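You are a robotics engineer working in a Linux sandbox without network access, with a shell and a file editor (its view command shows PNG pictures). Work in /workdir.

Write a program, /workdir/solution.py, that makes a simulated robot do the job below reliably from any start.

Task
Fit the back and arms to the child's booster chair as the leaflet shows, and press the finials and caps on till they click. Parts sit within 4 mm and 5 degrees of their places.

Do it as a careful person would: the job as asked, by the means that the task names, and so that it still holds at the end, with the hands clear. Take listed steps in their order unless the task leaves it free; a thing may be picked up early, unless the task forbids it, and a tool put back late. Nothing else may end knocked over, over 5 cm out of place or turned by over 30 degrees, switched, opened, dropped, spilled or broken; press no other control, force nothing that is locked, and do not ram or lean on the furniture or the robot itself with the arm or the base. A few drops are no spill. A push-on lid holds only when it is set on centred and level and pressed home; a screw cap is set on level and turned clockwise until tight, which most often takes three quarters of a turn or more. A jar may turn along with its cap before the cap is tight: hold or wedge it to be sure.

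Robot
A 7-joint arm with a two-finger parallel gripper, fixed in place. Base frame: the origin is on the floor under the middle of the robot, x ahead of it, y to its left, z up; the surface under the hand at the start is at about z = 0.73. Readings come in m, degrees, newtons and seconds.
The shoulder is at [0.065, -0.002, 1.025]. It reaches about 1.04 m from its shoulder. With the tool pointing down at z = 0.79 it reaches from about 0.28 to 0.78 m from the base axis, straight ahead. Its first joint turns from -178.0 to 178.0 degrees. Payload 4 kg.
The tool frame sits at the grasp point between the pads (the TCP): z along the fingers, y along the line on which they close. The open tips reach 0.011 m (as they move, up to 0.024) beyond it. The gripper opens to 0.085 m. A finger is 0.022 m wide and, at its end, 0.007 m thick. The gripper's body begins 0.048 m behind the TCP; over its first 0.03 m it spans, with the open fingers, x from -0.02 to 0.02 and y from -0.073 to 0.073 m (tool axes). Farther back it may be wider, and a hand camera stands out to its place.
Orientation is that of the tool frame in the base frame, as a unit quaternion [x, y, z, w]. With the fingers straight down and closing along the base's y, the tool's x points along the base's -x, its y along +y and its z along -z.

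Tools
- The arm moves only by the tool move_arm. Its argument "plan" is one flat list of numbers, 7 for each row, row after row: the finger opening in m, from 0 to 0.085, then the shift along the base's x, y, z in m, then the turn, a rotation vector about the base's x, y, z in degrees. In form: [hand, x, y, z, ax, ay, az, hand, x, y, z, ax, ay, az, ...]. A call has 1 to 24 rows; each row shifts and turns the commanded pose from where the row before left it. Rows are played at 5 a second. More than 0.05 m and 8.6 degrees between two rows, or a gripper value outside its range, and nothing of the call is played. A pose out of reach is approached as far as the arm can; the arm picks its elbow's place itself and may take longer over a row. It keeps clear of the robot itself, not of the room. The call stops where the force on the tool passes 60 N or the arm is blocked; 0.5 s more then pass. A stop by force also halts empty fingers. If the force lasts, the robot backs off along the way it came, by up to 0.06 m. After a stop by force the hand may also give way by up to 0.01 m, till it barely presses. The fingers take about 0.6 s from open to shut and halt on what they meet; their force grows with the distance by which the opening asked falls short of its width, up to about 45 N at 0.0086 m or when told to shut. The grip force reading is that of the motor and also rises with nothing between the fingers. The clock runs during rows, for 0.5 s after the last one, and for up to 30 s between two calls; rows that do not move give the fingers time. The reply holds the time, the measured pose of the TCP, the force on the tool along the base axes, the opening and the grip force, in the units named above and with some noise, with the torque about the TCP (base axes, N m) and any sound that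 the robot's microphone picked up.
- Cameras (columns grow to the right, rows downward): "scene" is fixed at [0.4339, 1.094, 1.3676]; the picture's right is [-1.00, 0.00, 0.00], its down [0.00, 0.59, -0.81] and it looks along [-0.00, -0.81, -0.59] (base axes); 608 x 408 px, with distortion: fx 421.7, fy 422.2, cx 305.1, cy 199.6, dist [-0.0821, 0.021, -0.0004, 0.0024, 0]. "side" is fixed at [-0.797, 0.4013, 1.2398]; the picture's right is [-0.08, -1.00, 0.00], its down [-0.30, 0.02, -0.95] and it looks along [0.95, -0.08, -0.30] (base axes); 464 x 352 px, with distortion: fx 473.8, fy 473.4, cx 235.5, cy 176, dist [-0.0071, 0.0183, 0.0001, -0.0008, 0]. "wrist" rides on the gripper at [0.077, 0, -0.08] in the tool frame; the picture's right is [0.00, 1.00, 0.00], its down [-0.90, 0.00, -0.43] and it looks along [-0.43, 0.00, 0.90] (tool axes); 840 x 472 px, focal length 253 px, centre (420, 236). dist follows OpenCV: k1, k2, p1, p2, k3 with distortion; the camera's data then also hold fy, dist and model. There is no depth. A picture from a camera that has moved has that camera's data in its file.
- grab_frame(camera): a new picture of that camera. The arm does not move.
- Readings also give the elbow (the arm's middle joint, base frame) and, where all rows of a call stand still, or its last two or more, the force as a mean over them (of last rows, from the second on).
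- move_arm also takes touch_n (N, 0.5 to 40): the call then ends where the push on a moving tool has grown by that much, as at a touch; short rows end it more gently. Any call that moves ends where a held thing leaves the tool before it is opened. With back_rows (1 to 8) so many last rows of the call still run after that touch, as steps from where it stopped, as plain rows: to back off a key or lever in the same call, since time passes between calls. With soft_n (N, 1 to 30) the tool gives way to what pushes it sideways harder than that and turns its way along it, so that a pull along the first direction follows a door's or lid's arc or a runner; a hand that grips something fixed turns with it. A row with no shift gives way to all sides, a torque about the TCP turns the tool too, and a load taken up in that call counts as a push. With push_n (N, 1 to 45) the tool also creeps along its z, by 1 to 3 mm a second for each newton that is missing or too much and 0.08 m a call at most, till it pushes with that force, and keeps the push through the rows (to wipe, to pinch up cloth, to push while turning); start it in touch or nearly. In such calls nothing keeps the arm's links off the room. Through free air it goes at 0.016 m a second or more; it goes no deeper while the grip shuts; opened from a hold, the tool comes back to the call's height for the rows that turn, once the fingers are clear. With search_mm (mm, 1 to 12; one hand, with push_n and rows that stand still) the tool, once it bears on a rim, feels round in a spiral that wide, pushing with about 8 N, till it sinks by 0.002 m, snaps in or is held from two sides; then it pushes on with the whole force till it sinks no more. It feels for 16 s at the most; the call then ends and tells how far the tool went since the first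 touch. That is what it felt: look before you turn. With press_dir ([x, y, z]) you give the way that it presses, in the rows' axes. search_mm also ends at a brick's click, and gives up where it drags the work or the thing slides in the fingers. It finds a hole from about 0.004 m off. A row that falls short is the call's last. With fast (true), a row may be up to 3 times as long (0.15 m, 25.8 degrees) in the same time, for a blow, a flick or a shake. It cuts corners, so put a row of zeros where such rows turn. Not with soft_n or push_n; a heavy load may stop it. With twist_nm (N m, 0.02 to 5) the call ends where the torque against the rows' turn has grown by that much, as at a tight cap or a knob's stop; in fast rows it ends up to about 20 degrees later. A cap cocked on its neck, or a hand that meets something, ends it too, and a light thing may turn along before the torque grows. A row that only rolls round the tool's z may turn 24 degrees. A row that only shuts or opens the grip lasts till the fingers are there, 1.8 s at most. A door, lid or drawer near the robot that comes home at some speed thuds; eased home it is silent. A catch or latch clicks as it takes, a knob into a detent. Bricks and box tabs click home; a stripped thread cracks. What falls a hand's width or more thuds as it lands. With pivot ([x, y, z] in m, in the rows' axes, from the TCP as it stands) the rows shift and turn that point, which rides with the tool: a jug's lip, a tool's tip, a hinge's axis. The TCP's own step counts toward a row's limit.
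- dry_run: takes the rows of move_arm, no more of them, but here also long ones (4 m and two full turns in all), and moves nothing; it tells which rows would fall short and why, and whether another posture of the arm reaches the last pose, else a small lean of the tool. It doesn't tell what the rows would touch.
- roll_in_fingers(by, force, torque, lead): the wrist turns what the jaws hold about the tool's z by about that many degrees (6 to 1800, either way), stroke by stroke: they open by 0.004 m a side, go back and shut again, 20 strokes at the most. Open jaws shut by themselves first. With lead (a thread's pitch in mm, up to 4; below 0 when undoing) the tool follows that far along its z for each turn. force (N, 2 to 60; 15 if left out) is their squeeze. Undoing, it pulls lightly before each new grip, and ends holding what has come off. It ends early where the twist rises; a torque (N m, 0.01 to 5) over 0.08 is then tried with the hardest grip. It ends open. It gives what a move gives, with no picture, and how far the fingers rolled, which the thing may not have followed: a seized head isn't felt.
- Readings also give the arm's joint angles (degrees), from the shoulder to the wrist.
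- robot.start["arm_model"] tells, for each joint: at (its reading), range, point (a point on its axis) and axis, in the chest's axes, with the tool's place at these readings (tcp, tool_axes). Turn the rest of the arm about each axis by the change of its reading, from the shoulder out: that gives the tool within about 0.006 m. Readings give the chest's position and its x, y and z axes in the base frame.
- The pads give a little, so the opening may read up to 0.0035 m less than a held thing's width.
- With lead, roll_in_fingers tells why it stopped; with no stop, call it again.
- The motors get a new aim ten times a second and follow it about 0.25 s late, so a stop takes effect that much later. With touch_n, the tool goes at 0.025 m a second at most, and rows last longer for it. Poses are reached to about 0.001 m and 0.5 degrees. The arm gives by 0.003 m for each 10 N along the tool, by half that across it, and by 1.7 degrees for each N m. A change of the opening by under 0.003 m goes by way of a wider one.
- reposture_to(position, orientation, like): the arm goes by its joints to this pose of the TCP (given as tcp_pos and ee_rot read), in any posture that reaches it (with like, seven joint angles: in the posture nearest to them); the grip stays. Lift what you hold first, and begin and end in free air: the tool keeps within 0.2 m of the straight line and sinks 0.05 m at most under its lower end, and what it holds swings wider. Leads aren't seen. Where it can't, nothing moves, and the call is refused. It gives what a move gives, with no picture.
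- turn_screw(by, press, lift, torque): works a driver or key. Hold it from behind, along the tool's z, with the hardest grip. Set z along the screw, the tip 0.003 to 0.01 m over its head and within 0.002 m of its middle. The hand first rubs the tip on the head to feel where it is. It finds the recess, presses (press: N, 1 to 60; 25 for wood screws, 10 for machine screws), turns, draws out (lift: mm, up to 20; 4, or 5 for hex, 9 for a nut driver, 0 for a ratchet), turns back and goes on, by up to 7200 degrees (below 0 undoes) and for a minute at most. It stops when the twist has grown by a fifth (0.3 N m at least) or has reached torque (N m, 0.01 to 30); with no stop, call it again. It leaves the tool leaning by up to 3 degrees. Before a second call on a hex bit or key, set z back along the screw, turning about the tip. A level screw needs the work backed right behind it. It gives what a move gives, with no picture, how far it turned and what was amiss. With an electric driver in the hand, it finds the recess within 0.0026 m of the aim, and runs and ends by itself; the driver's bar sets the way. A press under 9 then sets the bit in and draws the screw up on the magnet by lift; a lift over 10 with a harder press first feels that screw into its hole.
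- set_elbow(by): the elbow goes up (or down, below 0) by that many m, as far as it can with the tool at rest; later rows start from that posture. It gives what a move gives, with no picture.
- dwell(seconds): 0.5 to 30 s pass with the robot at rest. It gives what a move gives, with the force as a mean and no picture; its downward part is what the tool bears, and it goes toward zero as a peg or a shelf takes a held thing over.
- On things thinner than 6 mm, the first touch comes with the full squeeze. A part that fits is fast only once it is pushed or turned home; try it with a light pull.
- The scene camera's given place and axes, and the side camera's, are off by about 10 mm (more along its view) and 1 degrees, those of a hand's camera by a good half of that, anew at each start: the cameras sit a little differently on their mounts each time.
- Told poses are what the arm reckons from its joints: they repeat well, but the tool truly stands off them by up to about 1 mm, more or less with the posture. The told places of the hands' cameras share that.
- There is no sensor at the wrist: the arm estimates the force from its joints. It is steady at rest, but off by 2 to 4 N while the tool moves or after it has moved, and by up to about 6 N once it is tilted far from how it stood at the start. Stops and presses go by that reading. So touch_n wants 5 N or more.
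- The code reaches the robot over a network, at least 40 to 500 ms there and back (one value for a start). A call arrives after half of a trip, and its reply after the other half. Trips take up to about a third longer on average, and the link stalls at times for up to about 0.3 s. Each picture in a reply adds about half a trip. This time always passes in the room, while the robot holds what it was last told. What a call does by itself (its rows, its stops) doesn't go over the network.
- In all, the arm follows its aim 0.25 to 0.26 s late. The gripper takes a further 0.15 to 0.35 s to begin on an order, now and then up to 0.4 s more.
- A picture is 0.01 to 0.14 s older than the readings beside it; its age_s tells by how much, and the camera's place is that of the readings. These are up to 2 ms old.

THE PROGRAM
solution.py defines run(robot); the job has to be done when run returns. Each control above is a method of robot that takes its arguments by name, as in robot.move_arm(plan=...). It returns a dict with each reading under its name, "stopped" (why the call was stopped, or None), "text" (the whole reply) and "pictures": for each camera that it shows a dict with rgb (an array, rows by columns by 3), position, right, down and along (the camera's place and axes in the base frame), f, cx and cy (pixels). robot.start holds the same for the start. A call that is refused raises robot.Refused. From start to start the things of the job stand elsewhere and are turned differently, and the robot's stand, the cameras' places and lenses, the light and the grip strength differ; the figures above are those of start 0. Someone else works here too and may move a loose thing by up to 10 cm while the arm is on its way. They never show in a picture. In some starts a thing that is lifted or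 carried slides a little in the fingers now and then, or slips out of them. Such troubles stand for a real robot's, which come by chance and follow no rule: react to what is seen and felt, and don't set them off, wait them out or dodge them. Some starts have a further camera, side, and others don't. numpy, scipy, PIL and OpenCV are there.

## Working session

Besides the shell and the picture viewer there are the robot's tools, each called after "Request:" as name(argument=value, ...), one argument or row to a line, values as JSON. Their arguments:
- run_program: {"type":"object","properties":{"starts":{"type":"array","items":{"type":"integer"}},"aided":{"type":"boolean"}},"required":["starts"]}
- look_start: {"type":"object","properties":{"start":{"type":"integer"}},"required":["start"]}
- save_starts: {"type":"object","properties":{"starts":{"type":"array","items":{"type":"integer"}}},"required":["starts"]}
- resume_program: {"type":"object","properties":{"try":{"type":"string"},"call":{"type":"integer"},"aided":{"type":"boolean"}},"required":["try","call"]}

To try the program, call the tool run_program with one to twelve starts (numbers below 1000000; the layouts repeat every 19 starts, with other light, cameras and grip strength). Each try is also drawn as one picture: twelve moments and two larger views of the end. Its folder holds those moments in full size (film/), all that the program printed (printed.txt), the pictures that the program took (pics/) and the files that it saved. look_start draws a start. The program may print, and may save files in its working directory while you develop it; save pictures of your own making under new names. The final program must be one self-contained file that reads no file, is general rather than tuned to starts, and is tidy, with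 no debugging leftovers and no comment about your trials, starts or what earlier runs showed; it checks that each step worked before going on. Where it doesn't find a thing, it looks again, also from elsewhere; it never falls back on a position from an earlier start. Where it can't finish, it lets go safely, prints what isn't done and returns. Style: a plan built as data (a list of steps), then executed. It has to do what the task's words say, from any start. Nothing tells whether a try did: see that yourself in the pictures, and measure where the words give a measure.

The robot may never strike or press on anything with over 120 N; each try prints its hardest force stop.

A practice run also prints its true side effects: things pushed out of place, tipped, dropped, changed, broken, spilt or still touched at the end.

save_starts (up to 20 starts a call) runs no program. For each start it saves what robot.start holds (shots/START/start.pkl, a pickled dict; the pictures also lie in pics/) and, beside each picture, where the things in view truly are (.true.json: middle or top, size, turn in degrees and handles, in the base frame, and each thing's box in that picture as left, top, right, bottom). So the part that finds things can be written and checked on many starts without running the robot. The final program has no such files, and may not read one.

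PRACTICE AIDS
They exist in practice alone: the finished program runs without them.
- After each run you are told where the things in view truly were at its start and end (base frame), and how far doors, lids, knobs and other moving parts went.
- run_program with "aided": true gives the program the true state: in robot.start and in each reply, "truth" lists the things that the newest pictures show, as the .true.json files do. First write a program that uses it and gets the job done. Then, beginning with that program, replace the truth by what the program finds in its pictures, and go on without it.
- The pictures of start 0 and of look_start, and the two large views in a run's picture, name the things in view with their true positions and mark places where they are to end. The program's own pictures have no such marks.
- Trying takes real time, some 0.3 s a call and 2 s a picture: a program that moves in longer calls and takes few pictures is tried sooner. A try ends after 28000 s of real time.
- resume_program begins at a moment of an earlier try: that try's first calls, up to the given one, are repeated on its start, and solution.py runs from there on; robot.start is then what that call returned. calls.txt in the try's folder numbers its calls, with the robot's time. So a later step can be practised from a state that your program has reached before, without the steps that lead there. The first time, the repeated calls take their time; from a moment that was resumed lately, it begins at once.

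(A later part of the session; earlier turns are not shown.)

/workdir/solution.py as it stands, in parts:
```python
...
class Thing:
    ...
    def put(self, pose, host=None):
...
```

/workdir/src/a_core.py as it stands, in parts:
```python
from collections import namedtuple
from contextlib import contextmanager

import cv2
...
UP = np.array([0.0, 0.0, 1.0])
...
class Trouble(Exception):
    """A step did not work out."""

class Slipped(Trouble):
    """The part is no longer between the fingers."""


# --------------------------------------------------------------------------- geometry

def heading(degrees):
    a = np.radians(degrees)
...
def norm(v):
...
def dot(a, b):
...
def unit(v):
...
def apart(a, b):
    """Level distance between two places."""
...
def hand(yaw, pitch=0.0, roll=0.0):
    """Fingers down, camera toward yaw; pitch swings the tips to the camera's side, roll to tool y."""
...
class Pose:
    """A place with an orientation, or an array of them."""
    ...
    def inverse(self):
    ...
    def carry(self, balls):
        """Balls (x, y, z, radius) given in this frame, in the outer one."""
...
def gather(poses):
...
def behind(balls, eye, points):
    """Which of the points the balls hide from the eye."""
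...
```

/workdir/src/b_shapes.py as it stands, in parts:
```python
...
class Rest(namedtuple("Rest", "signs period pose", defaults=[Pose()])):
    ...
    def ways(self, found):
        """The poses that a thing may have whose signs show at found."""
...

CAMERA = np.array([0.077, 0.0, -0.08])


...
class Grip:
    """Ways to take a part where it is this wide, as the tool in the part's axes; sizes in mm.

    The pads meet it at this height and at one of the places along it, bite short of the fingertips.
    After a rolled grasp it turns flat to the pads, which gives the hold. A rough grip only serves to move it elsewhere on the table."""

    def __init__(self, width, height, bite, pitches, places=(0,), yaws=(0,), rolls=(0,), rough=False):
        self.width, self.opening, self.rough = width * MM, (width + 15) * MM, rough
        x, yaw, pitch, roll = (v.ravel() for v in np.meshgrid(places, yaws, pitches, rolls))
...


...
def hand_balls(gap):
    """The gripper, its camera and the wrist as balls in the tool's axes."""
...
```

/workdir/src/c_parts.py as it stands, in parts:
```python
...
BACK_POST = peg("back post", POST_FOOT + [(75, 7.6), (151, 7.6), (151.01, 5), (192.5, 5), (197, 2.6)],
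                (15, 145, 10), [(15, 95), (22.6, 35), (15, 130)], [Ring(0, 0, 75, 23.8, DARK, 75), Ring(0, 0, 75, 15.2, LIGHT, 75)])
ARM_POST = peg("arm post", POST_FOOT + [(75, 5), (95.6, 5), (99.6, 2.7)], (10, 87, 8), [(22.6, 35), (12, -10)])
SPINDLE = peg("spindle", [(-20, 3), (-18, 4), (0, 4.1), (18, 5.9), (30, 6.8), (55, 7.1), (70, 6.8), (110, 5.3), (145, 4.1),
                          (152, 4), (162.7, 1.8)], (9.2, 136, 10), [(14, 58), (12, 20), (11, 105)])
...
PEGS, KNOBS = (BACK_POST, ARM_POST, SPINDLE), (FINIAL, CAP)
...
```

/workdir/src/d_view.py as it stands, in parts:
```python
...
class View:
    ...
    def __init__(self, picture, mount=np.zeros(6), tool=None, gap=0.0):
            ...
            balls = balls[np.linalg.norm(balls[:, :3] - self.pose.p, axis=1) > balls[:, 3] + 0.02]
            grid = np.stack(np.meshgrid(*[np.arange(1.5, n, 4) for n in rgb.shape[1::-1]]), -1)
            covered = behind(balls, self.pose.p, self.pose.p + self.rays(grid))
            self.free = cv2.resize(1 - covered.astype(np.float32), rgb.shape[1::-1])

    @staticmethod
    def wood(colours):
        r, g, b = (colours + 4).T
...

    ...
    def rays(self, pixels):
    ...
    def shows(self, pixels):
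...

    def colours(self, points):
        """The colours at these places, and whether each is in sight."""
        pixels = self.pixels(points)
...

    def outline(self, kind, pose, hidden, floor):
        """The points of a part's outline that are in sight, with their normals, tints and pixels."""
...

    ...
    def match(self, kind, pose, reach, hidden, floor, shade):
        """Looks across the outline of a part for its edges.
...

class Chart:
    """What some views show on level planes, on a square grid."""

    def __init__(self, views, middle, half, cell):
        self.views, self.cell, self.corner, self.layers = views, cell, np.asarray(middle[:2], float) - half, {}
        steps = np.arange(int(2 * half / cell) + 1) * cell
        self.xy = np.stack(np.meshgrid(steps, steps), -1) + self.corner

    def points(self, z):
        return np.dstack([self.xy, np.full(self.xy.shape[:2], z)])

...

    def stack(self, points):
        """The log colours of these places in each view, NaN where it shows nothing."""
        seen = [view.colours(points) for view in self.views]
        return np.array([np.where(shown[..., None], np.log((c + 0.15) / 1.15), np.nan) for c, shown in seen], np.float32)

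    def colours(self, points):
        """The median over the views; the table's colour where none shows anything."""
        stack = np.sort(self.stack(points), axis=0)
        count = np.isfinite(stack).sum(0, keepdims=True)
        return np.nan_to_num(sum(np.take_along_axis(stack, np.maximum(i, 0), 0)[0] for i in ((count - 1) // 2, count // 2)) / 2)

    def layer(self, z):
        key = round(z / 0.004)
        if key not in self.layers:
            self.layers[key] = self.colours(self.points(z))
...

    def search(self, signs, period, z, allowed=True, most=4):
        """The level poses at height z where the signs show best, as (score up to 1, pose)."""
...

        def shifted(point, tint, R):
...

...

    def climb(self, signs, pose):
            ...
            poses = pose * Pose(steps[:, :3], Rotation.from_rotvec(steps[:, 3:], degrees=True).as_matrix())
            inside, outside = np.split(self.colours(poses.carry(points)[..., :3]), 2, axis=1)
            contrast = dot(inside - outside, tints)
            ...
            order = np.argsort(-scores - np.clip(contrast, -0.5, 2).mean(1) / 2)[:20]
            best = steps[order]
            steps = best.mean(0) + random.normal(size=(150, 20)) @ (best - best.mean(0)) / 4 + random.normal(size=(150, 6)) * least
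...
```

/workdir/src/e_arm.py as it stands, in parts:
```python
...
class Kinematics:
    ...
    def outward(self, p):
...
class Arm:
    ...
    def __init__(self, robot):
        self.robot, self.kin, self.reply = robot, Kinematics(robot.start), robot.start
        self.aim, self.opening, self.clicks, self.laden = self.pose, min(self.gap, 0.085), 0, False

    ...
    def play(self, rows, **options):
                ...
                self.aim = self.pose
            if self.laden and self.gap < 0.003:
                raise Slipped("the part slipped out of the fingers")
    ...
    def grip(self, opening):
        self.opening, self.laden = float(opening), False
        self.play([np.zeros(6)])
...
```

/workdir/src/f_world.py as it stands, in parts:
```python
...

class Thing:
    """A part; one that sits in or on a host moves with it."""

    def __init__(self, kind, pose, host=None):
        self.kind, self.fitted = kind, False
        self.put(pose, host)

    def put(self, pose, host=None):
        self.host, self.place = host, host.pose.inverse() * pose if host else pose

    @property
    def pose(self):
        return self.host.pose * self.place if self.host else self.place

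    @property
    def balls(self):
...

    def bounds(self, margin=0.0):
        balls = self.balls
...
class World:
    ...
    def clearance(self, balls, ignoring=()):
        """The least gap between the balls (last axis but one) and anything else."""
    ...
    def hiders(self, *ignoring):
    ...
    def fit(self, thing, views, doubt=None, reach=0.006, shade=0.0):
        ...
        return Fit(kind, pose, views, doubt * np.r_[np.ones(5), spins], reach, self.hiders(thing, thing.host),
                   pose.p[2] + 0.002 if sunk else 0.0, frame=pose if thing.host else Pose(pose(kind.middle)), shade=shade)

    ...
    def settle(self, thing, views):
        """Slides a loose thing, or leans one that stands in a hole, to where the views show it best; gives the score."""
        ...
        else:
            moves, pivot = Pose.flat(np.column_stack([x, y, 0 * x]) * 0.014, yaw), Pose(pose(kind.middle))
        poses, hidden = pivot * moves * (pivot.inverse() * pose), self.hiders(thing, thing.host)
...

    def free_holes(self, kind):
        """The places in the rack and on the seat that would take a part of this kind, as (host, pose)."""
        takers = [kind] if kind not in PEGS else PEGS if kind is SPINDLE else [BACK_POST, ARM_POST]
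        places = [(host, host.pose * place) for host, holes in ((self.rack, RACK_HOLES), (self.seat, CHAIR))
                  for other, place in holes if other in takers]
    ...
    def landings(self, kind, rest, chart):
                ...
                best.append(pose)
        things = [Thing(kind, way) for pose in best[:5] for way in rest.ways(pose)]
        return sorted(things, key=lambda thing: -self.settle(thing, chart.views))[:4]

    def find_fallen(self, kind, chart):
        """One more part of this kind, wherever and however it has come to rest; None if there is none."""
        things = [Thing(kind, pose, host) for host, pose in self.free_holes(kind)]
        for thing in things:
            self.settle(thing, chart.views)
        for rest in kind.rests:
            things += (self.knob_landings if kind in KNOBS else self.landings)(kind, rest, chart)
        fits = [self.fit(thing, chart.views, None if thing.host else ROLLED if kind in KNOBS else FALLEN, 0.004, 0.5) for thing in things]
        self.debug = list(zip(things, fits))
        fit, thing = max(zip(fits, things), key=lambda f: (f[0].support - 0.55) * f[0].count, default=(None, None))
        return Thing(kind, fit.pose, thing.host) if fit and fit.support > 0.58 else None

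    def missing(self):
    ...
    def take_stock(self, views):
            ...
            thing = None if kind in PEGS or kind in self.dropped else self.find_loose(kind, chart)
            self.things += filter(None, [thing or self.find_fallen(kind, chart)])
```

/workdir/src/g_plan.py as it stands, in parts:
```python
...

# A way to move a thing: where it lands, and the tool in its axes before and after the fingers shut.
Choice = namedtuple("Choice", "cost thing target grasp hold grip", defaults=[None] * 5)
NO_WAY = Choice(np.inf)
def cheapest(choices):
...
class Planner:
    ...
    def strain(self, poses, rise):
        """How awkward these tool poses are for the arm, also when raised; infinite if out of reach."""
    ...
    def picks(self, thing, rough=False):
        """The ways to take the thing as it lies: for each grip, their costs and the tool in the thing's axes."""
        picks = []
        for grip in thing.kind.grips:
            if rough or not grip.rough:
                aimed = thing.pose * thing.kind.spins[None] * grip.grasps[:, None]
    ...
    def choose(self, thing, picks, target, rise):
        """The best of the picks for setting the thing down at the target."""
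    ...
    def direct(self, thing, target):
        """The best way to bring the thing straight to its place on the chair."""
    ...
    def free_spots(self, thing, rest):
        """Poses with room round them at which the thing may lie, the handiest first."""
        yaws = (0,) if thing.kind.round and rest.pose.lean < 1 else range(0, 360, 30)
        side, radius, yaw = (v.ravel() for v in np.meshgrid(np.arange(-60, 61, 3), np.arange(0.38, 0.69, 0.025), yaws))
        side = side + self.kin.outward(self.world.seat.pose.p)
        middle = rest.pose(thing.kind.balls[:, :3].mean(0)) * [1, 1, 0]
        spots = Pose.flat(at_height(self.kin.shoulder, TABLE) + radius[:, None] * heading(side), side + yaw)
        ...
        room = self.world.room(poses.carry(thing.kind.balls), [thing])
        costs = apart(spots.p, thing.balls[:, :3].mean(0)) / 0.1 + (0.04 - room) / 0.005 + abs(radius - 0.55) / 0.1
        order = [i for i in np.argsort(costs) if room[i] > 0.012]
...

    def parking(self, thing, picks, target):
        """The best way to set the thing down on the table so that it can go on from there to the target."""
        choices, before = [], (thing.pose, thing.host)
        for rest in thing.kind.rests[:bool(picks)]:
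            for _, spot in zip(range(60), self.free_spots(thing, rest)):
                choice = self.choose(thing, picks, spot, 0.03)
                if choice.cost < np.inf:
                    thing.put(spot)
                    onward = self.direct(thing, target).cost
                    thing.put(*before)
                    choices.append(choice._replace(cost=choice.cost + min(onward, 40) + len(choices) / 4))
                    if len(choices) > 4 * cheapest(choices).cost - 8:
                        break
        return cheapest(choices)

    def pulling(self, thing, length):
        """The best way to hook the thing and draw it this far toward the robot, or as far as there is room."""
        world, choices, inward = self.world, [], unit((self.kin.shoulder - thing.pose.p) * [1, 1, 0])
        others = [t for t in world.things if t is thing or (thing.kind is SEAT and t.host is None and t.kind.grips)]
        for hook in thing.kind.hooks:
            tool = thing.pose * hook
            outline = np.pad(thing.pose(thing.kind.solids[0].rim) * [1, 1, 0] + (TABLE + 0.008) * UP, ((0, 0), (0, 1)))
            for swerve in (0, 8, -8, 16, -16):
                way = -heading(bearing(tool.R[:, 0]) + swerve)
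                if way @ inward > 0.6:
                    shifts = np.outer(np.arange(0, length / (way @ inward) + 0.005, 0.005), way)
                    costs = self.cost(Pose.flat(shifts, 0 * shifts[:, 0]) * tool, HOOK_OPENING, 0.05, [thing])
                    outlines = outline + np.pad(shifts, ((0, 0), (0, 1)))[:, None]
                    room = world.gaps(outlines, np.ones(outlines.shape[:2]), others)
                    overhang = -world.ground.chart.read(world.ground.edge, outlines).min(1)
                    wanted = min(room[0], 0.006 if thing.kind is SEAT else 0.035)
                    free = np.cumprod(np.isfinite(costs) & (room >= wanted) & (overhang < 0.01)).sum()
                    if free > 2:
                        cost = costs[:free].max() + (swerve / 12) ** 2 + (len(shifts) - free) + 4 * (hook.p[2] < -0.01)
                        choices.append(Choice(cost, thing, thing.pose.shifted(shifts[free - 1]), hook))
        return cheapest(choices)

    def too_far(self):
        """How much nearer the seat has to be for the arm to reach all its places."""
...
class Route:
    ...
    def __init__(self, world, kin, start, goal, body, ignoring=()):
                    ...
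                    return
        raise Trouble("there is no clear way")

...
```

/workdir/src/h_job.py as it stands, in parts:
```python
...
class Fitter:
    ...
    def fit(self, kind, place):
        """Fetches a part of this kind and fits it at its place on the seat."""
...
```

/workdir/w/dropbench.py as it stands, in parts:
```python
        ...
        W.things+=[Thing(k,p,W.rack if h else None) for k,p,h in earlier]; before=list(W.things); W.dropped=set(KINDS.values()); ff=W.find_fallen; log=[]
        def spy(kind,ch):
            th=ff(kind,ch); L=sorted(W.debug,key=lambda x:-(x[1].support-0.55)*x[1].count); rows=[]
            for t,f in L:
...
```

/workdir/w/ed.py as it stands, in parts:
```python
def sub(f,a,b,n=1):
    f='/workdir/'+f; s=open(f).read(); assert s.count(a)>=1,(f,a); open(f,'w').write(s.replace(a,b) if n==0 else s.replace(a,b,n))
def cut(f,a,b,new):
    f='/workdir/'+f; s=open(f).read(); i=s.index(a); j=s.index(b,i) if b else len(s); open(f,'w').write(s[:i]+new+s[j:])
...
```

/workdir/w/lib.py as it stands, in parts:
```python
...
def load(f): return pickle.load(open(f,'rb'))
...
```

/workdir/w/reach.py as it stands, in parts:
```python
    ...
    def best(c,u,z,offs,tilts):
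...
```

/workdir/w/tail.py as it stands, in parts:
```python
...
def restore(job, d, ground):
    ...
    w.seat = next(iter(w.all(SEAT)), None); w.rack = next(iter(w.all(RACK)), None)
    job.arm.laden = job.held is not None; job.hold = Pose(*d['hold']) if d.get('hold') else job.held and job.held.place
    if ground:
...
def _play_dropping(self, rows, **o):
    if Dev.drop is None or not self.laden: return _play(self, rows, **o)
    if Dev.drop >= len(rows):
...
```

View /workdir/pics/m.png

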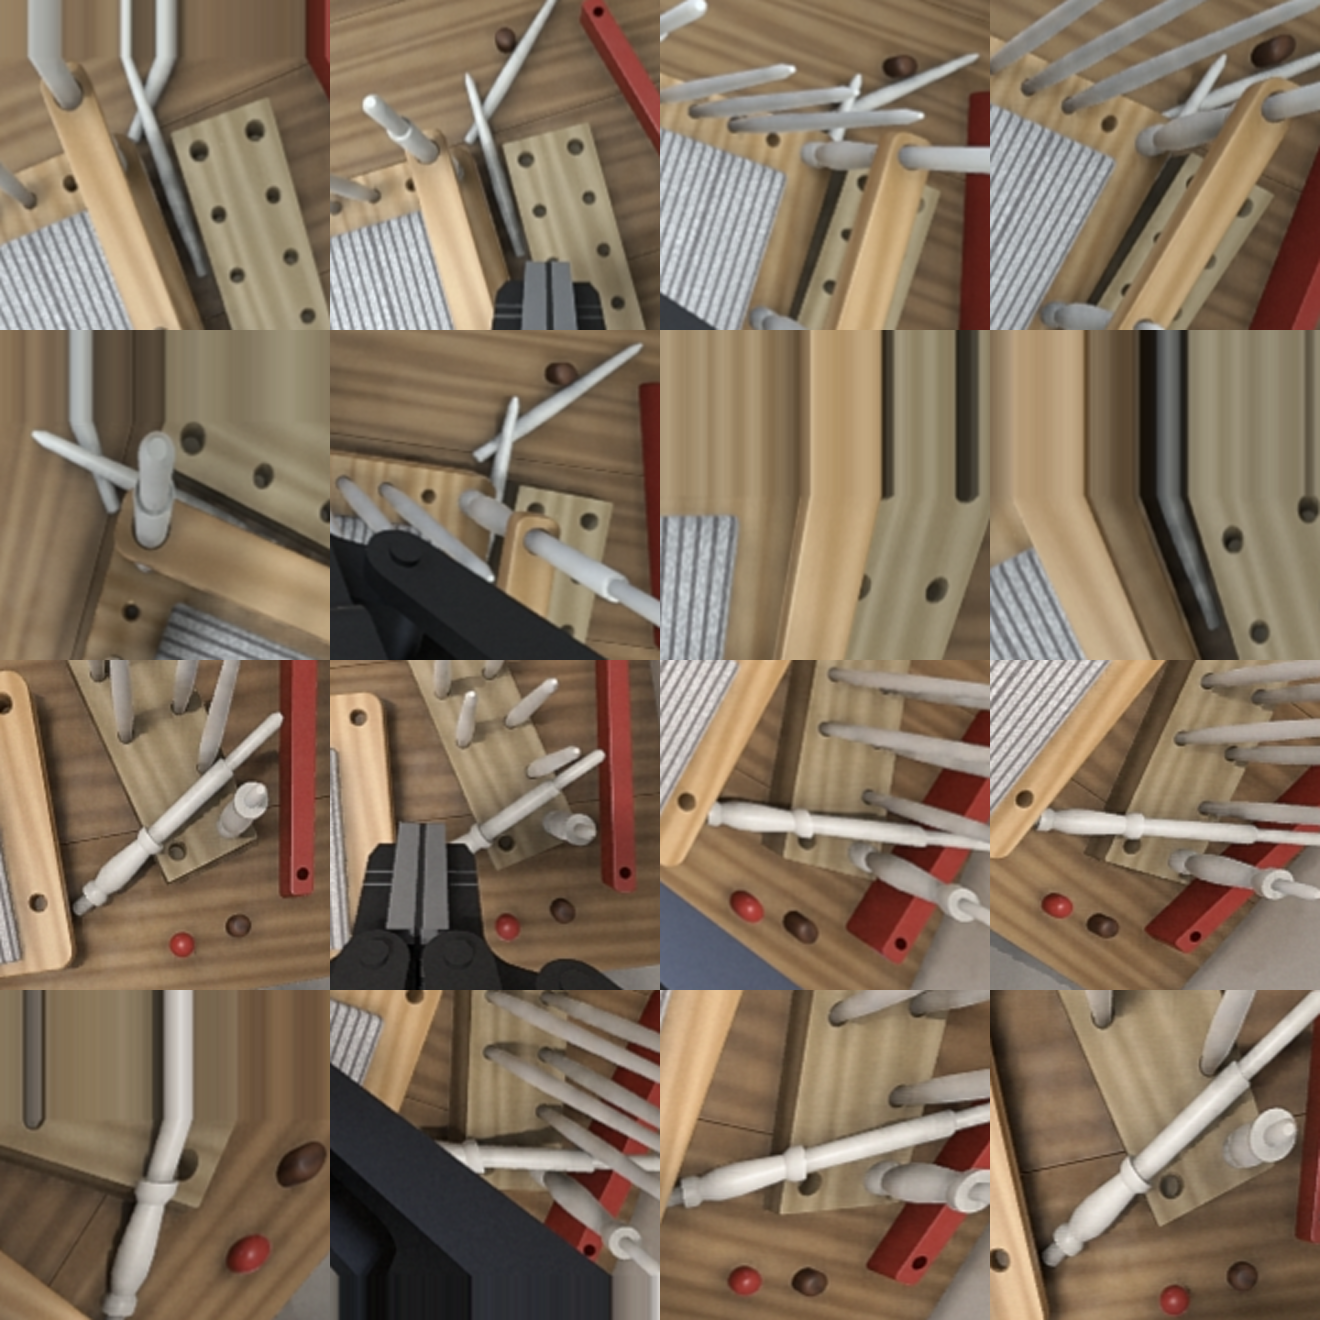

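```bash
cd /workdir/w; cat > e6.py <<'E'
from ed import *
sub(D,'''            grid = np.stack(np.meshgrid(*[np.arange(1.5, n, 4) for n in rgb.shape[1::-1]]), -1)
            covered = behind(balls, self.pose.p, self.pose.p + self.rays(grid))
            self.free = cv2.resize(1 - covered.astype(np.float32), rgb.shape[1::-1])
''','''            self.free = cv2.resize((self.depths(balls) > 1).astype(np.float32), rgb.shape[1::-1])
''')
sub(D,'''    @staticmethod
    def sample(''','''    def depths(self, balls):
        """For every fourth pixel, how far off the nearest of the balls is."""
        grid = np.stack(np.meshgrid(*[np.arange(1.5, n, 4) for n in self.free.shape[::-1]]), -1)
        to = (balls[:, :3] - self.pose.p).astype(np.float32)
        grazing = np.sqrt(np.maximum(dot(to, to) - balls[:, 3] ** 2, 1e-9)).astype(np.float32)
        return np.array([np.where(along > grazing, along, 9).min(1) for along in (row @ to.T for row in np.float32(unit(self.rays(grid))))])

    @staticmethod
    def sample(''')
cut(D,'    def colours(self, points):\n        """The colours at these','    def outline(','''    def colours(self, points, depths=None):
        """The log colours of these places; NaN where they are out of sight, or farther off than depths."""
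        pixels = self.pixels(points)
        shown = self.shows(pixels)
        if depths is not None:
            shown &= norm(points - self.pose.p) < self.sample(depths, (pixels - 1.5) / 4)
        return np.where(shown[..., None], np.log((self.sample(self.colour, pixels) + 0.15) / 1.15), np.nan)

''')
cut(D,'class Chart:','    def points(self, z)','''class Chart:
    """What some views show on level planes, on a square grid; hidden are the balls that they cannot see through."""

    def __init__(self, views, middle, half, cell, hidden=None):
        self.views, self.cell, self.corner, self.layers = views, cell, np.asarray(middle[:2], float) - half, {}
        self.depths = [None if hidden is None else cv2.erode(view.depths(hidden), np.ones((2, 2))) for view in views]
        steps = np.arange(int(2 * half / cell) + 1) * cell
        self.xy = np.stack(np.meshgrid(steps, steps), -1) + self.corner

''')
cut(D,'    def stack(self, points)','    def search(self','''    def stack(self, points):
        return np.array([view.colours(points, depths) for view, depths in zip(self.views, self.depths)], np.float32)

    def layer(self, z):
        """The median over the views; the table's colour where none shows anything."""
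        key = round(z / 0.004)
        if key not in self.layers:
            stack = np.sort(self.stack(self.points(z)), axis=0)
            count = np.isfinite(stack).sum(0, keepdims=True)
            middle = sum(np.take_along_axis(stack, np.maximum(i, 0), 0)[0] for i in ((count - 1) // 2, count // 2)) / 2
            self.layers[key] = np.nan_to_num(middle)
        return self.layers[key]

''')
cut(D,'            inside, outside = np.split(self.colours','            best = steps[order]','''            inside, outside = np.split(self.stack(poses.carry(points)[..., :3]), 2, axis=2)
            scores = np.nan_to_num(np.tanh(dot(inside - outside, tints)), nan=0.25).mean((0, 2))
            order = np.argsort(-scores)[:20]
''')
sub(F,"            self.things += filter(None, [thing or self.find_fallen(kind, chart)])","            self.things += filter(None, [thing or self.find_fallen(kind, views, self.seat.pose.p, 0.52)])")
sub(F,'''    def find_fallen(self, kind, chart):
        """One more part of this kind, wherever and however it has come to rest; None if there is none."""
        things = [Thing(kind, pose, host) for host, pose in self.free_holes(kind)]
''','''    def find_fallen(self, kind, views, middle, half):
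        """One more part of this kind near the middle, however it has come to rest; None if there is none."""
        chart = Chart(views, middle, half, 0.004, self.hiders() * [1, 1, 1, 0.9])
        things = [Thing(kind, pose, host) for host, pose in self.free_holes(kind) if apart(pose.p, middle) < half]
''')
E
python3 e6.py; sed -i 's/def spy(kind,ch):/def spy(kind,*a):/; s/th=ff(kind,ch)/th=ff(kind,*a)/' dropbench.py;  (python3 dropbench.py 025 2 12 60 > /tmp/a.txt 2>&1 &  python3 dropbench.py 025 26 33 48 > /tmp/b.txt 2>&1; wait); cat /tmp/a.txt /tmp/b.txt | cut -c1-120
```

```text
2 65 spindle lost: [] 11s 
     spindle: 0.83/446 e1 l0H t0 | 0.49/721 e443 l89 t0
2 78 spindle lost: [] 12s 
     spindle: 0.83/503 e1 l3H t3 | 0.52/656 e470 l86 t0
2 91 crest rail lost: [] 24s 
     crest rail: 0.90/813 e1 l2 t0 | 0.90/818 e1 l2 t0 | 0.42/790 e22 l88 t0
2 104 finial lost: ['spindle'] 18s 
     finial: 0.91/134 e2 l0 t0 | 0.66/164 e2 l90 t0 | 0.66/84 e348 l0 t0
     spindle: 0.80/498 e1 l0H t0 | 0.51/688 e458 l89 t0
2 117 finial lost: ['finial'] 14s 
     finial: 0.91/197 e2 l90 t90 | 0.90/198 e1 l90 t90 | 0.72/90 e348 l0 t0
     finial: 0.90/127 e1 l0 t0 | 0.99/90 e3 l90 t90 | 0.05/140 e233 l2H t0
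2 130 cap lost: ['finial'] 15s 
     finial: 0.85/145 e2 l90 t90 | 0.98/98 e3 l90 t90 | 0.74/29 e355 l90 t0
     cap: 0.87/127 e181 l0 t0 | 0.77/159 e181 l90 t0
2 143 cap lost: ['spindle'] 18s 
     cap: 0.97/187 e1 l0 t0 | 0.72/215 e2 l90 t0 | 0.94/67 e192 l0 t0
     spindle: 0.79/484 e1 l0H t0 | 0.86/358 e1 l3H t3 | 0.44/747 e224 l91 t0
12 84 spindle lost: [] 12s 
     spindle: 0.75/542 e2 l0H t0 | 0.54/796 e484 l88 t0
12 97 spindle lost: [] 12s 
     spindle NONE: 0.48/677 e78 l88 t0 | 0.42/684 e77 l89 t0
12 110 finial lost: [] 38s 
     crest rail: 0.90/898 e2 l2 t0 | 0.90/898 e2 l2 t0 | 0.58/891 e13 l80 t0
     finial: 0.94/51 e3 l90 t0 | 0.91/50 e2 l90 t0 | 0.73/26 e466 l90 t0
     spindle NONE: 0.42/702 e293 l96 t0 | 0.41/693 e290 l94 t0
12 123 finial lost: ['spindle', 'finial'] 30s 
     finial: 0.88/156 e2 l90 t90 | 0.82/148 e2 l90 t90 | 0.03/132 e265 l6H t90
     finial: 0.93/61 e1 l90 t90 | 0.90/65 e3 l90 t90 | 0.03/132 e265 l6H t90
     spindle: 0.72/575 e3 l3H t3 | 0.48/747 e76 l89 t3
     spindle NONE: 0.50/673 e76 l89 t3 | 0.40/695 e306 l90 t0
12 136 cap lost: ['spindle'] 24s 
     cap: 0.88/80 e2 l0 t0 | 0.77/98 e4 l90 t0 | 0.79/68 e124 l90 t0
     spindle: 0.75/569 e3 l3H t3 | 0.45/752 e76 l89 t3
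     spindle NONE: 0.49/680 e76 l89 t3 | 0.42/679 e77 l91 t3
60 71 spindle lost: [] 10s 
     spindle: 0.87/740 e1 l92 t92 | 0.71/720 e4 l88 t92 | 0.41/711 e223 l92 t92
60 84 spindle lost: [] 10s 
     spindle: 0.88/606 e2 l89 t90 | 0.86/571 e4 l90 t90 | 0.16/252 e222 l4H t85
60 97 crest rail lost: [] 21s 
     crest rail: 0.92/704 e0 l89 t90 | 0.92/705 e1 l89 t90 | 0.53/551 e20 l1 t90
60 110 finial lost: [] 9s 
     finial: 0.98/104 e1 l0 t0 | 0.92/108 e3 l90 t0 | 0.55/31 e222 l180 t0
60 123 finial lost: [] 8s 
     finial: 0.80/170 e1 l90 t0 | 0.85/138 e1 l0 t0 | 0.48/37 e264 l90 t0
60 136 cap lost: [] 8s 
     cap: 1.00/70 e0 l0 t0 | 0.70/173 e444 l90 t0
26 25 back post lost: [] 14s 
     back post NONE: 0.40/1029 e187 l91 t0 | 0.32/690 e449 l86 t0
26 38 arm post lost: [] 22s 
     back post: 0.86/893 e1 l69 t70 | 0.69/930 e8 l69 t70 | 0.44/745 e34 l68 t70
     arm post: 0.76/372 e1 l0H t0 | 0.50/482 e57 l69 t0
26 51 armrest lost: [] 13s 
     armrest: 0.92/953 e2 l2 t0 | 0.69/970 e10 l3 t0 | 0.64/967 e32 l3 t0
26 64 armrest lost: [] 13s 
     armrest: 0.93/871 e2 l2 t0 | 0.71/863 e10 l2 t0 | 0.49/898 e201 l9 t0
26 77 spindle lost: [] 14s 
     spindle: 0.83/726 e2 l85 t84 | 0.65/864 e442 l90 t0
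26 92 finial lost: [] 41s 
     crest rail: 0.75/828 e1 l1 t0 | 0.75/828 e1 l1 t0 | 0.34/780 e17 l90 t0
     finial: 1.00/106 e2 l0 t0 | 0.86/149 e2 l90 t0 | 0.81/77 e294 l0 t0
     spindle: 0.78/611 e1 l3H t3 | 0.70/839 e444 l89 t0
26 105 cap lost: [] 12s 
     cap: 0.84/108 e1 l0 t0 | 0.68/133 e2 l90 t0 | 0.78/57 e212 l0 t0
33 24 back post lost: [] 14s 
     back post: 0.79/1096 e0 l90 t90 | 0.42/1081 e157 l91 t0
33 37 arm post lost: [] 13s 
     arm post: 0.85/237 e0 l0H t0 | 0.44/610 e231 l91 t0
33 50 armrest lost: [] 13s 
     armrest: 0.98/1022 e1 l4 t0 | 0.85/1014 e1 l4 t0 | 0.23/634 e153 l6H t0
33 63 armrest lost: ['back post', 'armrest'] 30s 
     armrest: 0.91/1088 e2 l6 t5 | 0.93/709 e3 l4 t0 | 0.23/621 e154 l6H t0
     armrest: 0.92/709 e3 l4 t0 | 0.79/756 e3 l4 t0 | 0.59/974 e245 l10 t0
     back post: 0.84/874 e0 l93 t93 | 0.83/873 e0 l93 t93 | 0.14/486 e255 l6H t93
33 76 spindle lost: [] 13s 
     spindle: 0.77/441 e1 l4H t4 | 0.42/806 e586 l93 t0
33 89 spindle lost: [] 13s 
     spindle: 0.76/457 e1 l93 t93 | 0.66/471 e2 l87 t93 | 0.50/776 e207 l91 t0
33 102 crest rail lost: [] 24s 
     crest rail: 0.80/679 e1 l86 t90 | 0.73/881 e1 l95 t90 | 0.52/765 e23 l11 t90
33 115 finial lost: [] 11s 
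     finial: 0.96/102 e1 l90 t90 | 0.96/99 e1 l90 t90 | 0.71/90 e334 l90 t0
33 128 cap lost: [] 10s 
     cap: 0.86/77 e0 l0 t0 | 0.66/93 e2 l90 t0 | 0.54/164 e449 l0 t0
48 22 back post lost: [] 12s 
     back post NONE: 0.44/948 e335 l88 t0 | 0.41/923 e325 l90 t0
48 35 arm post lost: [] 19s 
     back post: 0.83/510 e1 l88 t88 | 0.83/506 e1 l88 t88 | 0.38/355 e93 l0H t88
     arm post: 0.85/188 e1 l1H t0 | 0.41/276 e101 l106 t0
48 48 armrest lost: [] 11s 
     armrest: 0.92/730 e2 l4 t0 | 0.79/723 e2 l5 t0 | 0.58/896 e256 l8 t0
48 63 crest rail lost: ['back post'] 49s 
     crest rail: 0.84/815 e0 l88 t90 | 0.83/816 e0 l88 t90 | 0.30/828 e17 l9 t90
     back post: 0.75/597 e2 l95 t95 | 0.42/956 e351 l90 t0
     spindle: 0.81/406 e1 l3H t3 | 0.75/377 e1 l3H t3 | 0.41/490 e86 l80 t0
     spindle: 0.75/377 e1 l3H t3 | 0.43/467 e86 l80 t0
48 76 finial lost: [] 10s 
     finial: 0.97/172 e1 l0 t0 | 0.91/193 e1 l90 t0 | 0.62/38 e456 l90 t0
48 89 cap lost: [] 10s 
     cap: 1.00/68 e142 l0 t0 | 0.84/74 e143 l90 t0
```

```bash
cd /workdir; for r in 021_start54 021_start58 021_start60 025_start2 025_start12; do echo "# $r"; grep -A3 '== verify' runs/$r/dev.txt | grep ' fit ' | grep -v 'fit chair' | sed 's/.*fit //; s/  */ /g' | cut -c1-80; done | paste - - | head -50; python3 -c "
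import pickle,glob
s=pickle.load(open(glob.glob('/workdir/shots/0/start.pkl')[0],'rb')); print(s['arm_model']['range'])"
```

```text
# 021_start54	back post sup 0.74 n 89 [-0.4 1.2 -1.4 0.4 0.2 0. ] lean 0.5
back post sup 0.53 n 88 [-0.1 1.7 -0.9 0.7 -0.6 -0. ] lean 0.9	arm post sup 0.92 n 76 [-0.7 1.7 1.4 0.6 0.2 -0. ] lean 0.7
arm post sup 0.81 n 78 [ 0.4 1.9 1.7 0.4 -0.1 0. ] lean 0.5	armrest sup 0.82 n 126 [-2.1 0.7 -0.4 0.2 0.6 -0.4] lean 0.5
armrest sup 0.83 n 123 [-2.5 -0.1 -0.6 -0.5 -0. -0.3] lean 0.5	spindle sup 0.34 n 93 [-1.5 -0.9 0.1 0.2 -0.2 0. ] lean 0.2
spindle sup 0.68 n 92 [-0.5 0.2 -0.8 -0.3 -1.1 0. ] lean 0.9	spindle sup 0.31 n 96 [ 1. 0.3 -0.5 -0.2 0.2 -0. ] lean 0.1
spindle sup 0.91 n 94 [ 1.4 0.4 2.9 -0.1 1. -0. ] lean 1.0	spindle sup 0.64 n 85 [-0.8 0.6 1. 0.2 0. -0. ] lean 0.3
crest rail sup 0.98 n 141 [ 0.3 -0.3 -1.5 0.1 0.1 0. ] lean 0.3	finial sup 0.74 n 34 [0.2 1.3 1.9 0.2 0.4 0. ] lean 0.4
finial sup 0.78 n 36 [ 0.3 1.4 1.9 0.3 0.4 -0. ] lean 0.5	cap sup 1.00 n 37 [ 0.5 0.8 0.8 0.2 0.4 -0. ] lean 0.5
cap sup 0.97 n 37 [ 0.1 -0.6 1.5 0.1 0.2 0. ] lean 0.4	# 021_start58
back post sup 0.98 n 86 [-0.1 -1.2 1.4 -0.3 0.1 -0. ] lean 0.4	back post sup 0.96 n 99 [-1. -0.1 -1.2 0. 0.6 -0. ] lean 0.5
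arm post sup 0.63 n 54 [ 0.9 -0.6 1.4 -0.7 0.9 0. ] lean 1.1	arm post sup 0.98 n 61 [-2. -0.3 1.7 -0.2 0.3 0. ] lean 0.3
armrest sup 0.87 n 85 [ 0.8 0.2 0.5 -0. -0.5 0. ] lean 0.4	armrest sup 0.84 n 130 [-1.3 0.4 0.4 -0.2 -1.5 -0.4] lean 1.7
spindle sup 0.68 n 96 [ 0.2 -0.7 -2.1 -0.1 1.6 0. ] lean 1.4	spindle sup 0.84 n 104 [-0.9 0.3 -0.1 0.3 2.1 -0. ] lean 2.3
spindle sup 0.93 n 91 [-1.1 -0.6 0.7 -0. -0.1 0. ] lean 0.1	spindle sup 0.91 n 46 [-0.1 0.2 0.8 0.1 0.1 0. ] lean 0.3
spindle sup 0.68 n 91 [-0.5 -0.2 0.6 -0.4 1.2 -0. ] lean 1.4	crest rail sup 0.89 n 145 [ 0. 0.4 -0.8 -0.3 0.9 0.2] lean 0.8
finial sup 0.85 n 41 [ 0.9 0.4 0.7 -0.1 -0.2 -0. ] lean 0.5	finial sup 0.85 n 37 [-0.6 0.2 1.7 0.2 0.1 0. ] lean 0.2
cap sup 1.00 n 37 [ 1.9 0.7 0.5 -0.2 0.1 0. ] lean 0.1	cap sup 0.90 n 38 [-0.2 -0. 0.9 -0.2 -0.1 -0. ] lean 0.4
# 021_start60	back post sup 0.46 n 111 [ 0. 1. -1. 1. 0.2 -0. ] lean 1.1
back post sup 0.60 n 84 [-0.4 1.6 -0.5 0.6 -0.7 -0. ] lean 0.8	arm post sup 0.85 n 67 [-0.6 2.3 2.4 0.3 0.1 -0. ] lean 0.4
arm post sup 0.80 n 69 [ 0.6 2.3 2.3 0.5 -0.1 0. ] lean 0.6	armrest sup 0.75 n 123 [-1.7 -0.1 -1.7 -0.5 0.7 0. ] lean 0.9
armrest sup 0.59 n 113 [-1.7 -0.2 -0.4 -0.1 -2.9 -0.3] lean 2.8	# 025_start2
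back post sup 0.90 n 76 [-0.3 1.6 -1.5 0. 0.1 0. ] lean 0.1	back post sup 0.82 n 103 [-1.8 -0.5 -2.5 0.1 -0.1 -0. ] lean 0.1
arm post sup 0.80 n 69 [-1.3 1.7 1.7 0.2 0.1 -0. ] lean 0.3	arm post sup 0.87 n 62 [-0.3 2.2 0.9 0.7 -0.5 -0. ] lean 0.8
armrest sup 0.67 n 117 [ 0. -0.1 -4. -0.1 0.3 0.1] lean 0.2	armrest sup 0.69 n 130 [-0.6 -0.5 0.3 0.4 -1.1 0.2] lean 1.1
spindle sup 0.51 n 87 [-0.7 0.6 -1.2 -0.1 -0. 0. ] lean 0.2	spindle sup 0.68 n 90 [-1.5 0.3 0.3 -0.2 -0.1 -0. ] lean 0.3
spindle sup 0.82 n 90 [-1.2 0.6 0.9 0.1 -0.1 0. ] lean 0.1	# 025_start12
back post sup 0.70 n 87 [-0.1 -0.7 -2.9 0.3 -0. -0. ] lean 0.2	back post sup 0.94 n 83 [-0.7 0.3 -1. 0.4 0.3 -0. ] lean 0.5
arm post sup 0.65 n 67 [-0.8 0.9 -1.4 0.2 0.4 -0. ] lean 0.5	arm post sup 0.83 n 64 [-1.7 0.1 1.9 0.2 0.4 0. ] lean 0.5
armrest sup 0.63 n 120 [-2.7 0.1 4.5 0. 2.6 1. ] lean 2.6	armrest sup 0.53 n 127 [-1.6 0. 0.3 -0.3 -1.5 -0.5] lean 1.8
spindle sup 0.71 n 89 [ 0.1 -0.2 -1.3 0.2 -0.1 -0. ] lean 0.3	spindle sup 0.50 n 90 [-0. 0.6 -0.5 0.1 -0.2 0. ] lean 0.3
spindle sup 0.61 n 94 [ 0.4 -1.1 -0.5 0.4 1. 0. ] lean 1.1	
[[-175.0, 175.0], [-126.0, 126.0], [-175.0, 175.0], [2.0, 145.0], [-175.0, 175.0], [-117.0, 117.0], [-175.0, 175.0]]
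```

```bash
cd /workdir/w; cat > e7.py <<'E'
from ed import *
sub(A,'''class Slipped(Trouble):
    """The part is no longer between the fingers."""
''','''class Slipped(Trouble):
    """The part is no longer between the fingers."""


class NoWay(Trouble):
    """The hand cannot get there; it has not moved."""
''')
cut(B,'    """Ways to take a part where it is this wide','    def __init__(self, width','''    """Ways to take a part where it is this wide, as the tool in the part's axes; sizes in mm.

    The pads meet it at this height and at one of the places along it, bite short of the fingertips.
    After a rolled grasp it turns flat to the pads, which gives the hold.
    A rough grip only serves to move it elsewhere on the table."""

''')
# ---- world
cut(F,'class Thing:','    def put(','''class Thing:
    """A part; one that sits in or on a host moves with it. An unsure one is to be looked at closely."""

    def __init__(self, kind, pose, host=None):
        self.kind, self.fitted, self.unsure = kind, False, False
        self.put(pose, host)

''')
sub(F,'''    def bounds(self''','''    @property
    def middle(self):
        return self.pose(self.kind.middle)

    def bounds(self''')
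sub(F,"frame=pose if thing.host else Pose(pose(kind.middle))","frame=pose if thing.host else Pose(thing.middle)")
sub(F,"yaw), Pose(pose(kind.middle))","yaw), Pose(thing.middle)")
cut(F,'        things = [Thing(kind, way) for pose in best[:5]','    def find_fallen(','''        things = [Thing(kind, way) for pose in best[:5] for way in rest.ways(pose)]
        things.sort(key=lambda thing: -self.settle(thing, chart.views))
        return things[:4] + [self.slid(thing, chart.views) for thing in things[:4]]

    def slid(self, thing, views):
        """A long thing like this one, at the place along its length where its ends show best."""
        pose = self.fit(thing, views, FALLEN, 0.004, 0.5).pose
        way, hidden = pose.R[:, 2 if thing.kind.round else 0], self.hiders()
        poses = [pose.shifted(way * length) for length in np.arange(-0.1, 0.1, 0.005)]
        clear = [np.concatenate([view.match(thing.kind, pose, 0.002, hidden, 0.0, 0.0)[3] for view in views]) for pose in poses]
        return Thing(thing.kind, poses[np.argmax([(found - 0.45).sum() for found in clear])])

''')
sub(F,'''        return Thing(kind, fit.pose, thing.host) if fit and fit.support > 0.58 else None
''','''        if fit is None or fit.support < 0.58:
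            return None
        thing.put(fit.pose, thing.host)
        thing.unsure = True
        return thing
''')
# ---- planner
sub(G,'''        picks = []
        for grip in thing.kind.grips:
            if rough''','''        if isinstance(thing.host, Arm):
            holds = gather([thing.place.inverse()])
            return [(thing.host.held_by, np.zeros(1), holds, holds)] * (rough or not thing.host.held_by.rough)
        picks = []
        for grip in thing.kind.grips:
            if rough''')
sub(G,"middle = rest.pose(thing.kind.balls[:, :3].mean(0)) * [1, 1, 0]","middle = rest.pose(thing.kind.middle) * [1, 1, 0]")
sub(G,"apart(spots.p, thing.balls[:, :3].mean(0))","apart(spots.p, thing.middle)")
sub(G,"yaws = (0,) if thing.kind.round and rest.pose.lean < 1 else range(0, 360, 30)","yaws = range(0, 360, 30) if rest.period else (0,)")
cut(G,'    def parking(','    def pulling(','''    def parking(self, thing, picks, target):
        """The best way to set the thing down in the rack or on the table so that it can go on from there to the target."""
        choices, before, rack = [], (thing.pose, thing.host), self.world.rack
        holes = [pose for host, pose in self.world.free_holes(thing.kind, exact=True) if host is rack]
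        for host, spots in [(rack, holes)] + [(None, self.free_spots(thing, rest)) for rest in thing.kind.rests[:2]]:
            tried = 0
            for spot in islice(spots, 60 * bool(picks)):
                choice = self.choose(thing, picks, spot, thing.kind.stages[0] if host else 0.03)
                if choice.cost < np.inf:
                    thing.put(spot, host)
                    onward = self.direct(thing, target).cost
                    thing.put(*before)
                    choices.append(choice._replace(cost=choice.cost + min(onward, 40) + tried / 4, host=host))
                    tried += 1
                    if tried > min(4 * cheapest(choices).cost - 8, 30):
                        break
        return cheapest(choices)

    def viewpoints(self, point):
        """Tool poses from which the camera sees the point from all sides, each as near as there is room for."""
        body, hidden = hand_balls(0.0), self.world.hiders() * [1, 1, 1, 0.9]
        hidden = hidden[norm(hidden[:, :3] - point) > hidden[:, 3] + 0.005]
        far, steep, yaw, pitch = (v.ravel() for v in np.meshgrid((0.17, 0.23, 0.3), (42, 55, 68), range(-120, 121, 30), (0, 20, 40)))
        out, poses = self.kin.outward(point), []
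        for side in out + np.array([180, 120, 60, 0, -60, -120]):
            eyes = point + far[:, None] * (np.cos(np.radians(steep))[:, None] * heading(side) + np.outer(np.sin(np.radians(steep)), UP))
            tools = Pose(eyes, hand(out + yaw, pitch)) * Pose(-CAMERA)
            rays = np.einsum("nij,ni->nj", tools.R, unit(point - eyes))
            right, down, along = (rays @ CAMERA_AXES).T
            costs = self.strain(tools, 0.0) + far / 0.02 + steep / 6 + (1 - along) * 6
            wanted = (abs(right) < 1.2 * along) & (abs(down) < 0.7 * along) & np.isfinite(costs)
            wanted &= ~behind(body[norm(body[:, :3] - CAMERA) > body[:, 3] + 0.02] + [0, 0, 0, 0.008], CAMERA, CAMERA + rays)
            wanted &= ~behind(hidden, point, eyes)
            wanted[wanted] = self.world.clearance(tools[wanted].carry(body)) > 0.025
            poses += [tools[np.where(wanted, costs, np.inf).argmin()]] * bool(wanted.any())
        return poses

''')
sub(G,'''Choice = namedtuple("Choice", "cost thing target grasp hold grip", defaults=[None] * 5)''','''Choice = namedtuple("Choice", "cost thing target grasp hold grip host", defaults=[None] * 6)''')
sub(G,"# A way to move a thing: where it lands, and the tool in its axes before and after the fingers shut.","# A way to move a thing: where it lands, the tool in its axes before and after the fingers shut, and what it lands in.")
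sub(G,'''        raise Trouble("there is no clear way")''','''        raise NoWay("there is no clear way")''')
sub(A,"from contextlib import contextmanager\n","from contextlib import contextmanager, suppress\nfrom itertools import islice\n")
sub(B,"CAMERA = np.array([0.077, 0.0, -0.08])\n","CAMERA, CAMERA_AXES = np.array([0.077, 0.0, -0.08]), np.array([[0, 1, 0], [-0.9, 0, -0.43], [-0.43, 0, 0.9]]).T\n")
sub(F,'''    def free_holes(self, kind):
        """The places in the rack and on the seat that would take a part of this kind, as (host, pose)."""
        takers = [kind] if kind not in PEGS else PEGS if kind is SPINDLE else [BACK_POST, ARM_POST]
''','''    def free_holes(self, kind, exact=False):
        """The places in the rack and on the seat that would take a part of this kind, as (host, pose)."""
        takers = [kind] if exact or kind not in PEGS else PEGS if kind is SPINDLE else [BACK_POST, ARM_POST]
''')
# ---- arm
sub(E,"self.aim, self.opening, self.clicks, self.laden = self.pose, min(self.gap, 0.085), 0, False","self.aim, self.opening, self.clicks, self.held_by = self.pose, min(self.gap, 0.085), 0, None")
sub(E,"if self.laden and self.gap","if self.held_by and self.gap")
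sub(E,"self.opening, self.laden = float(opening), False","self.opening, self.held_by = float(opening), None")
E
python3 e7.py; cd ..; sed -i 's/job.arm.laden = job.held is not None;/job.arm.held_by = job.held and job.held.kind.grips[d.get("grip") or 0];/; s/not self.laden/not self.held_by/' w/tail.py; grep -n "laden" src/*.py w/tail.py
```

```text
src/h_job.py:137:        self.hold, arm.laden = thing.place, True
```

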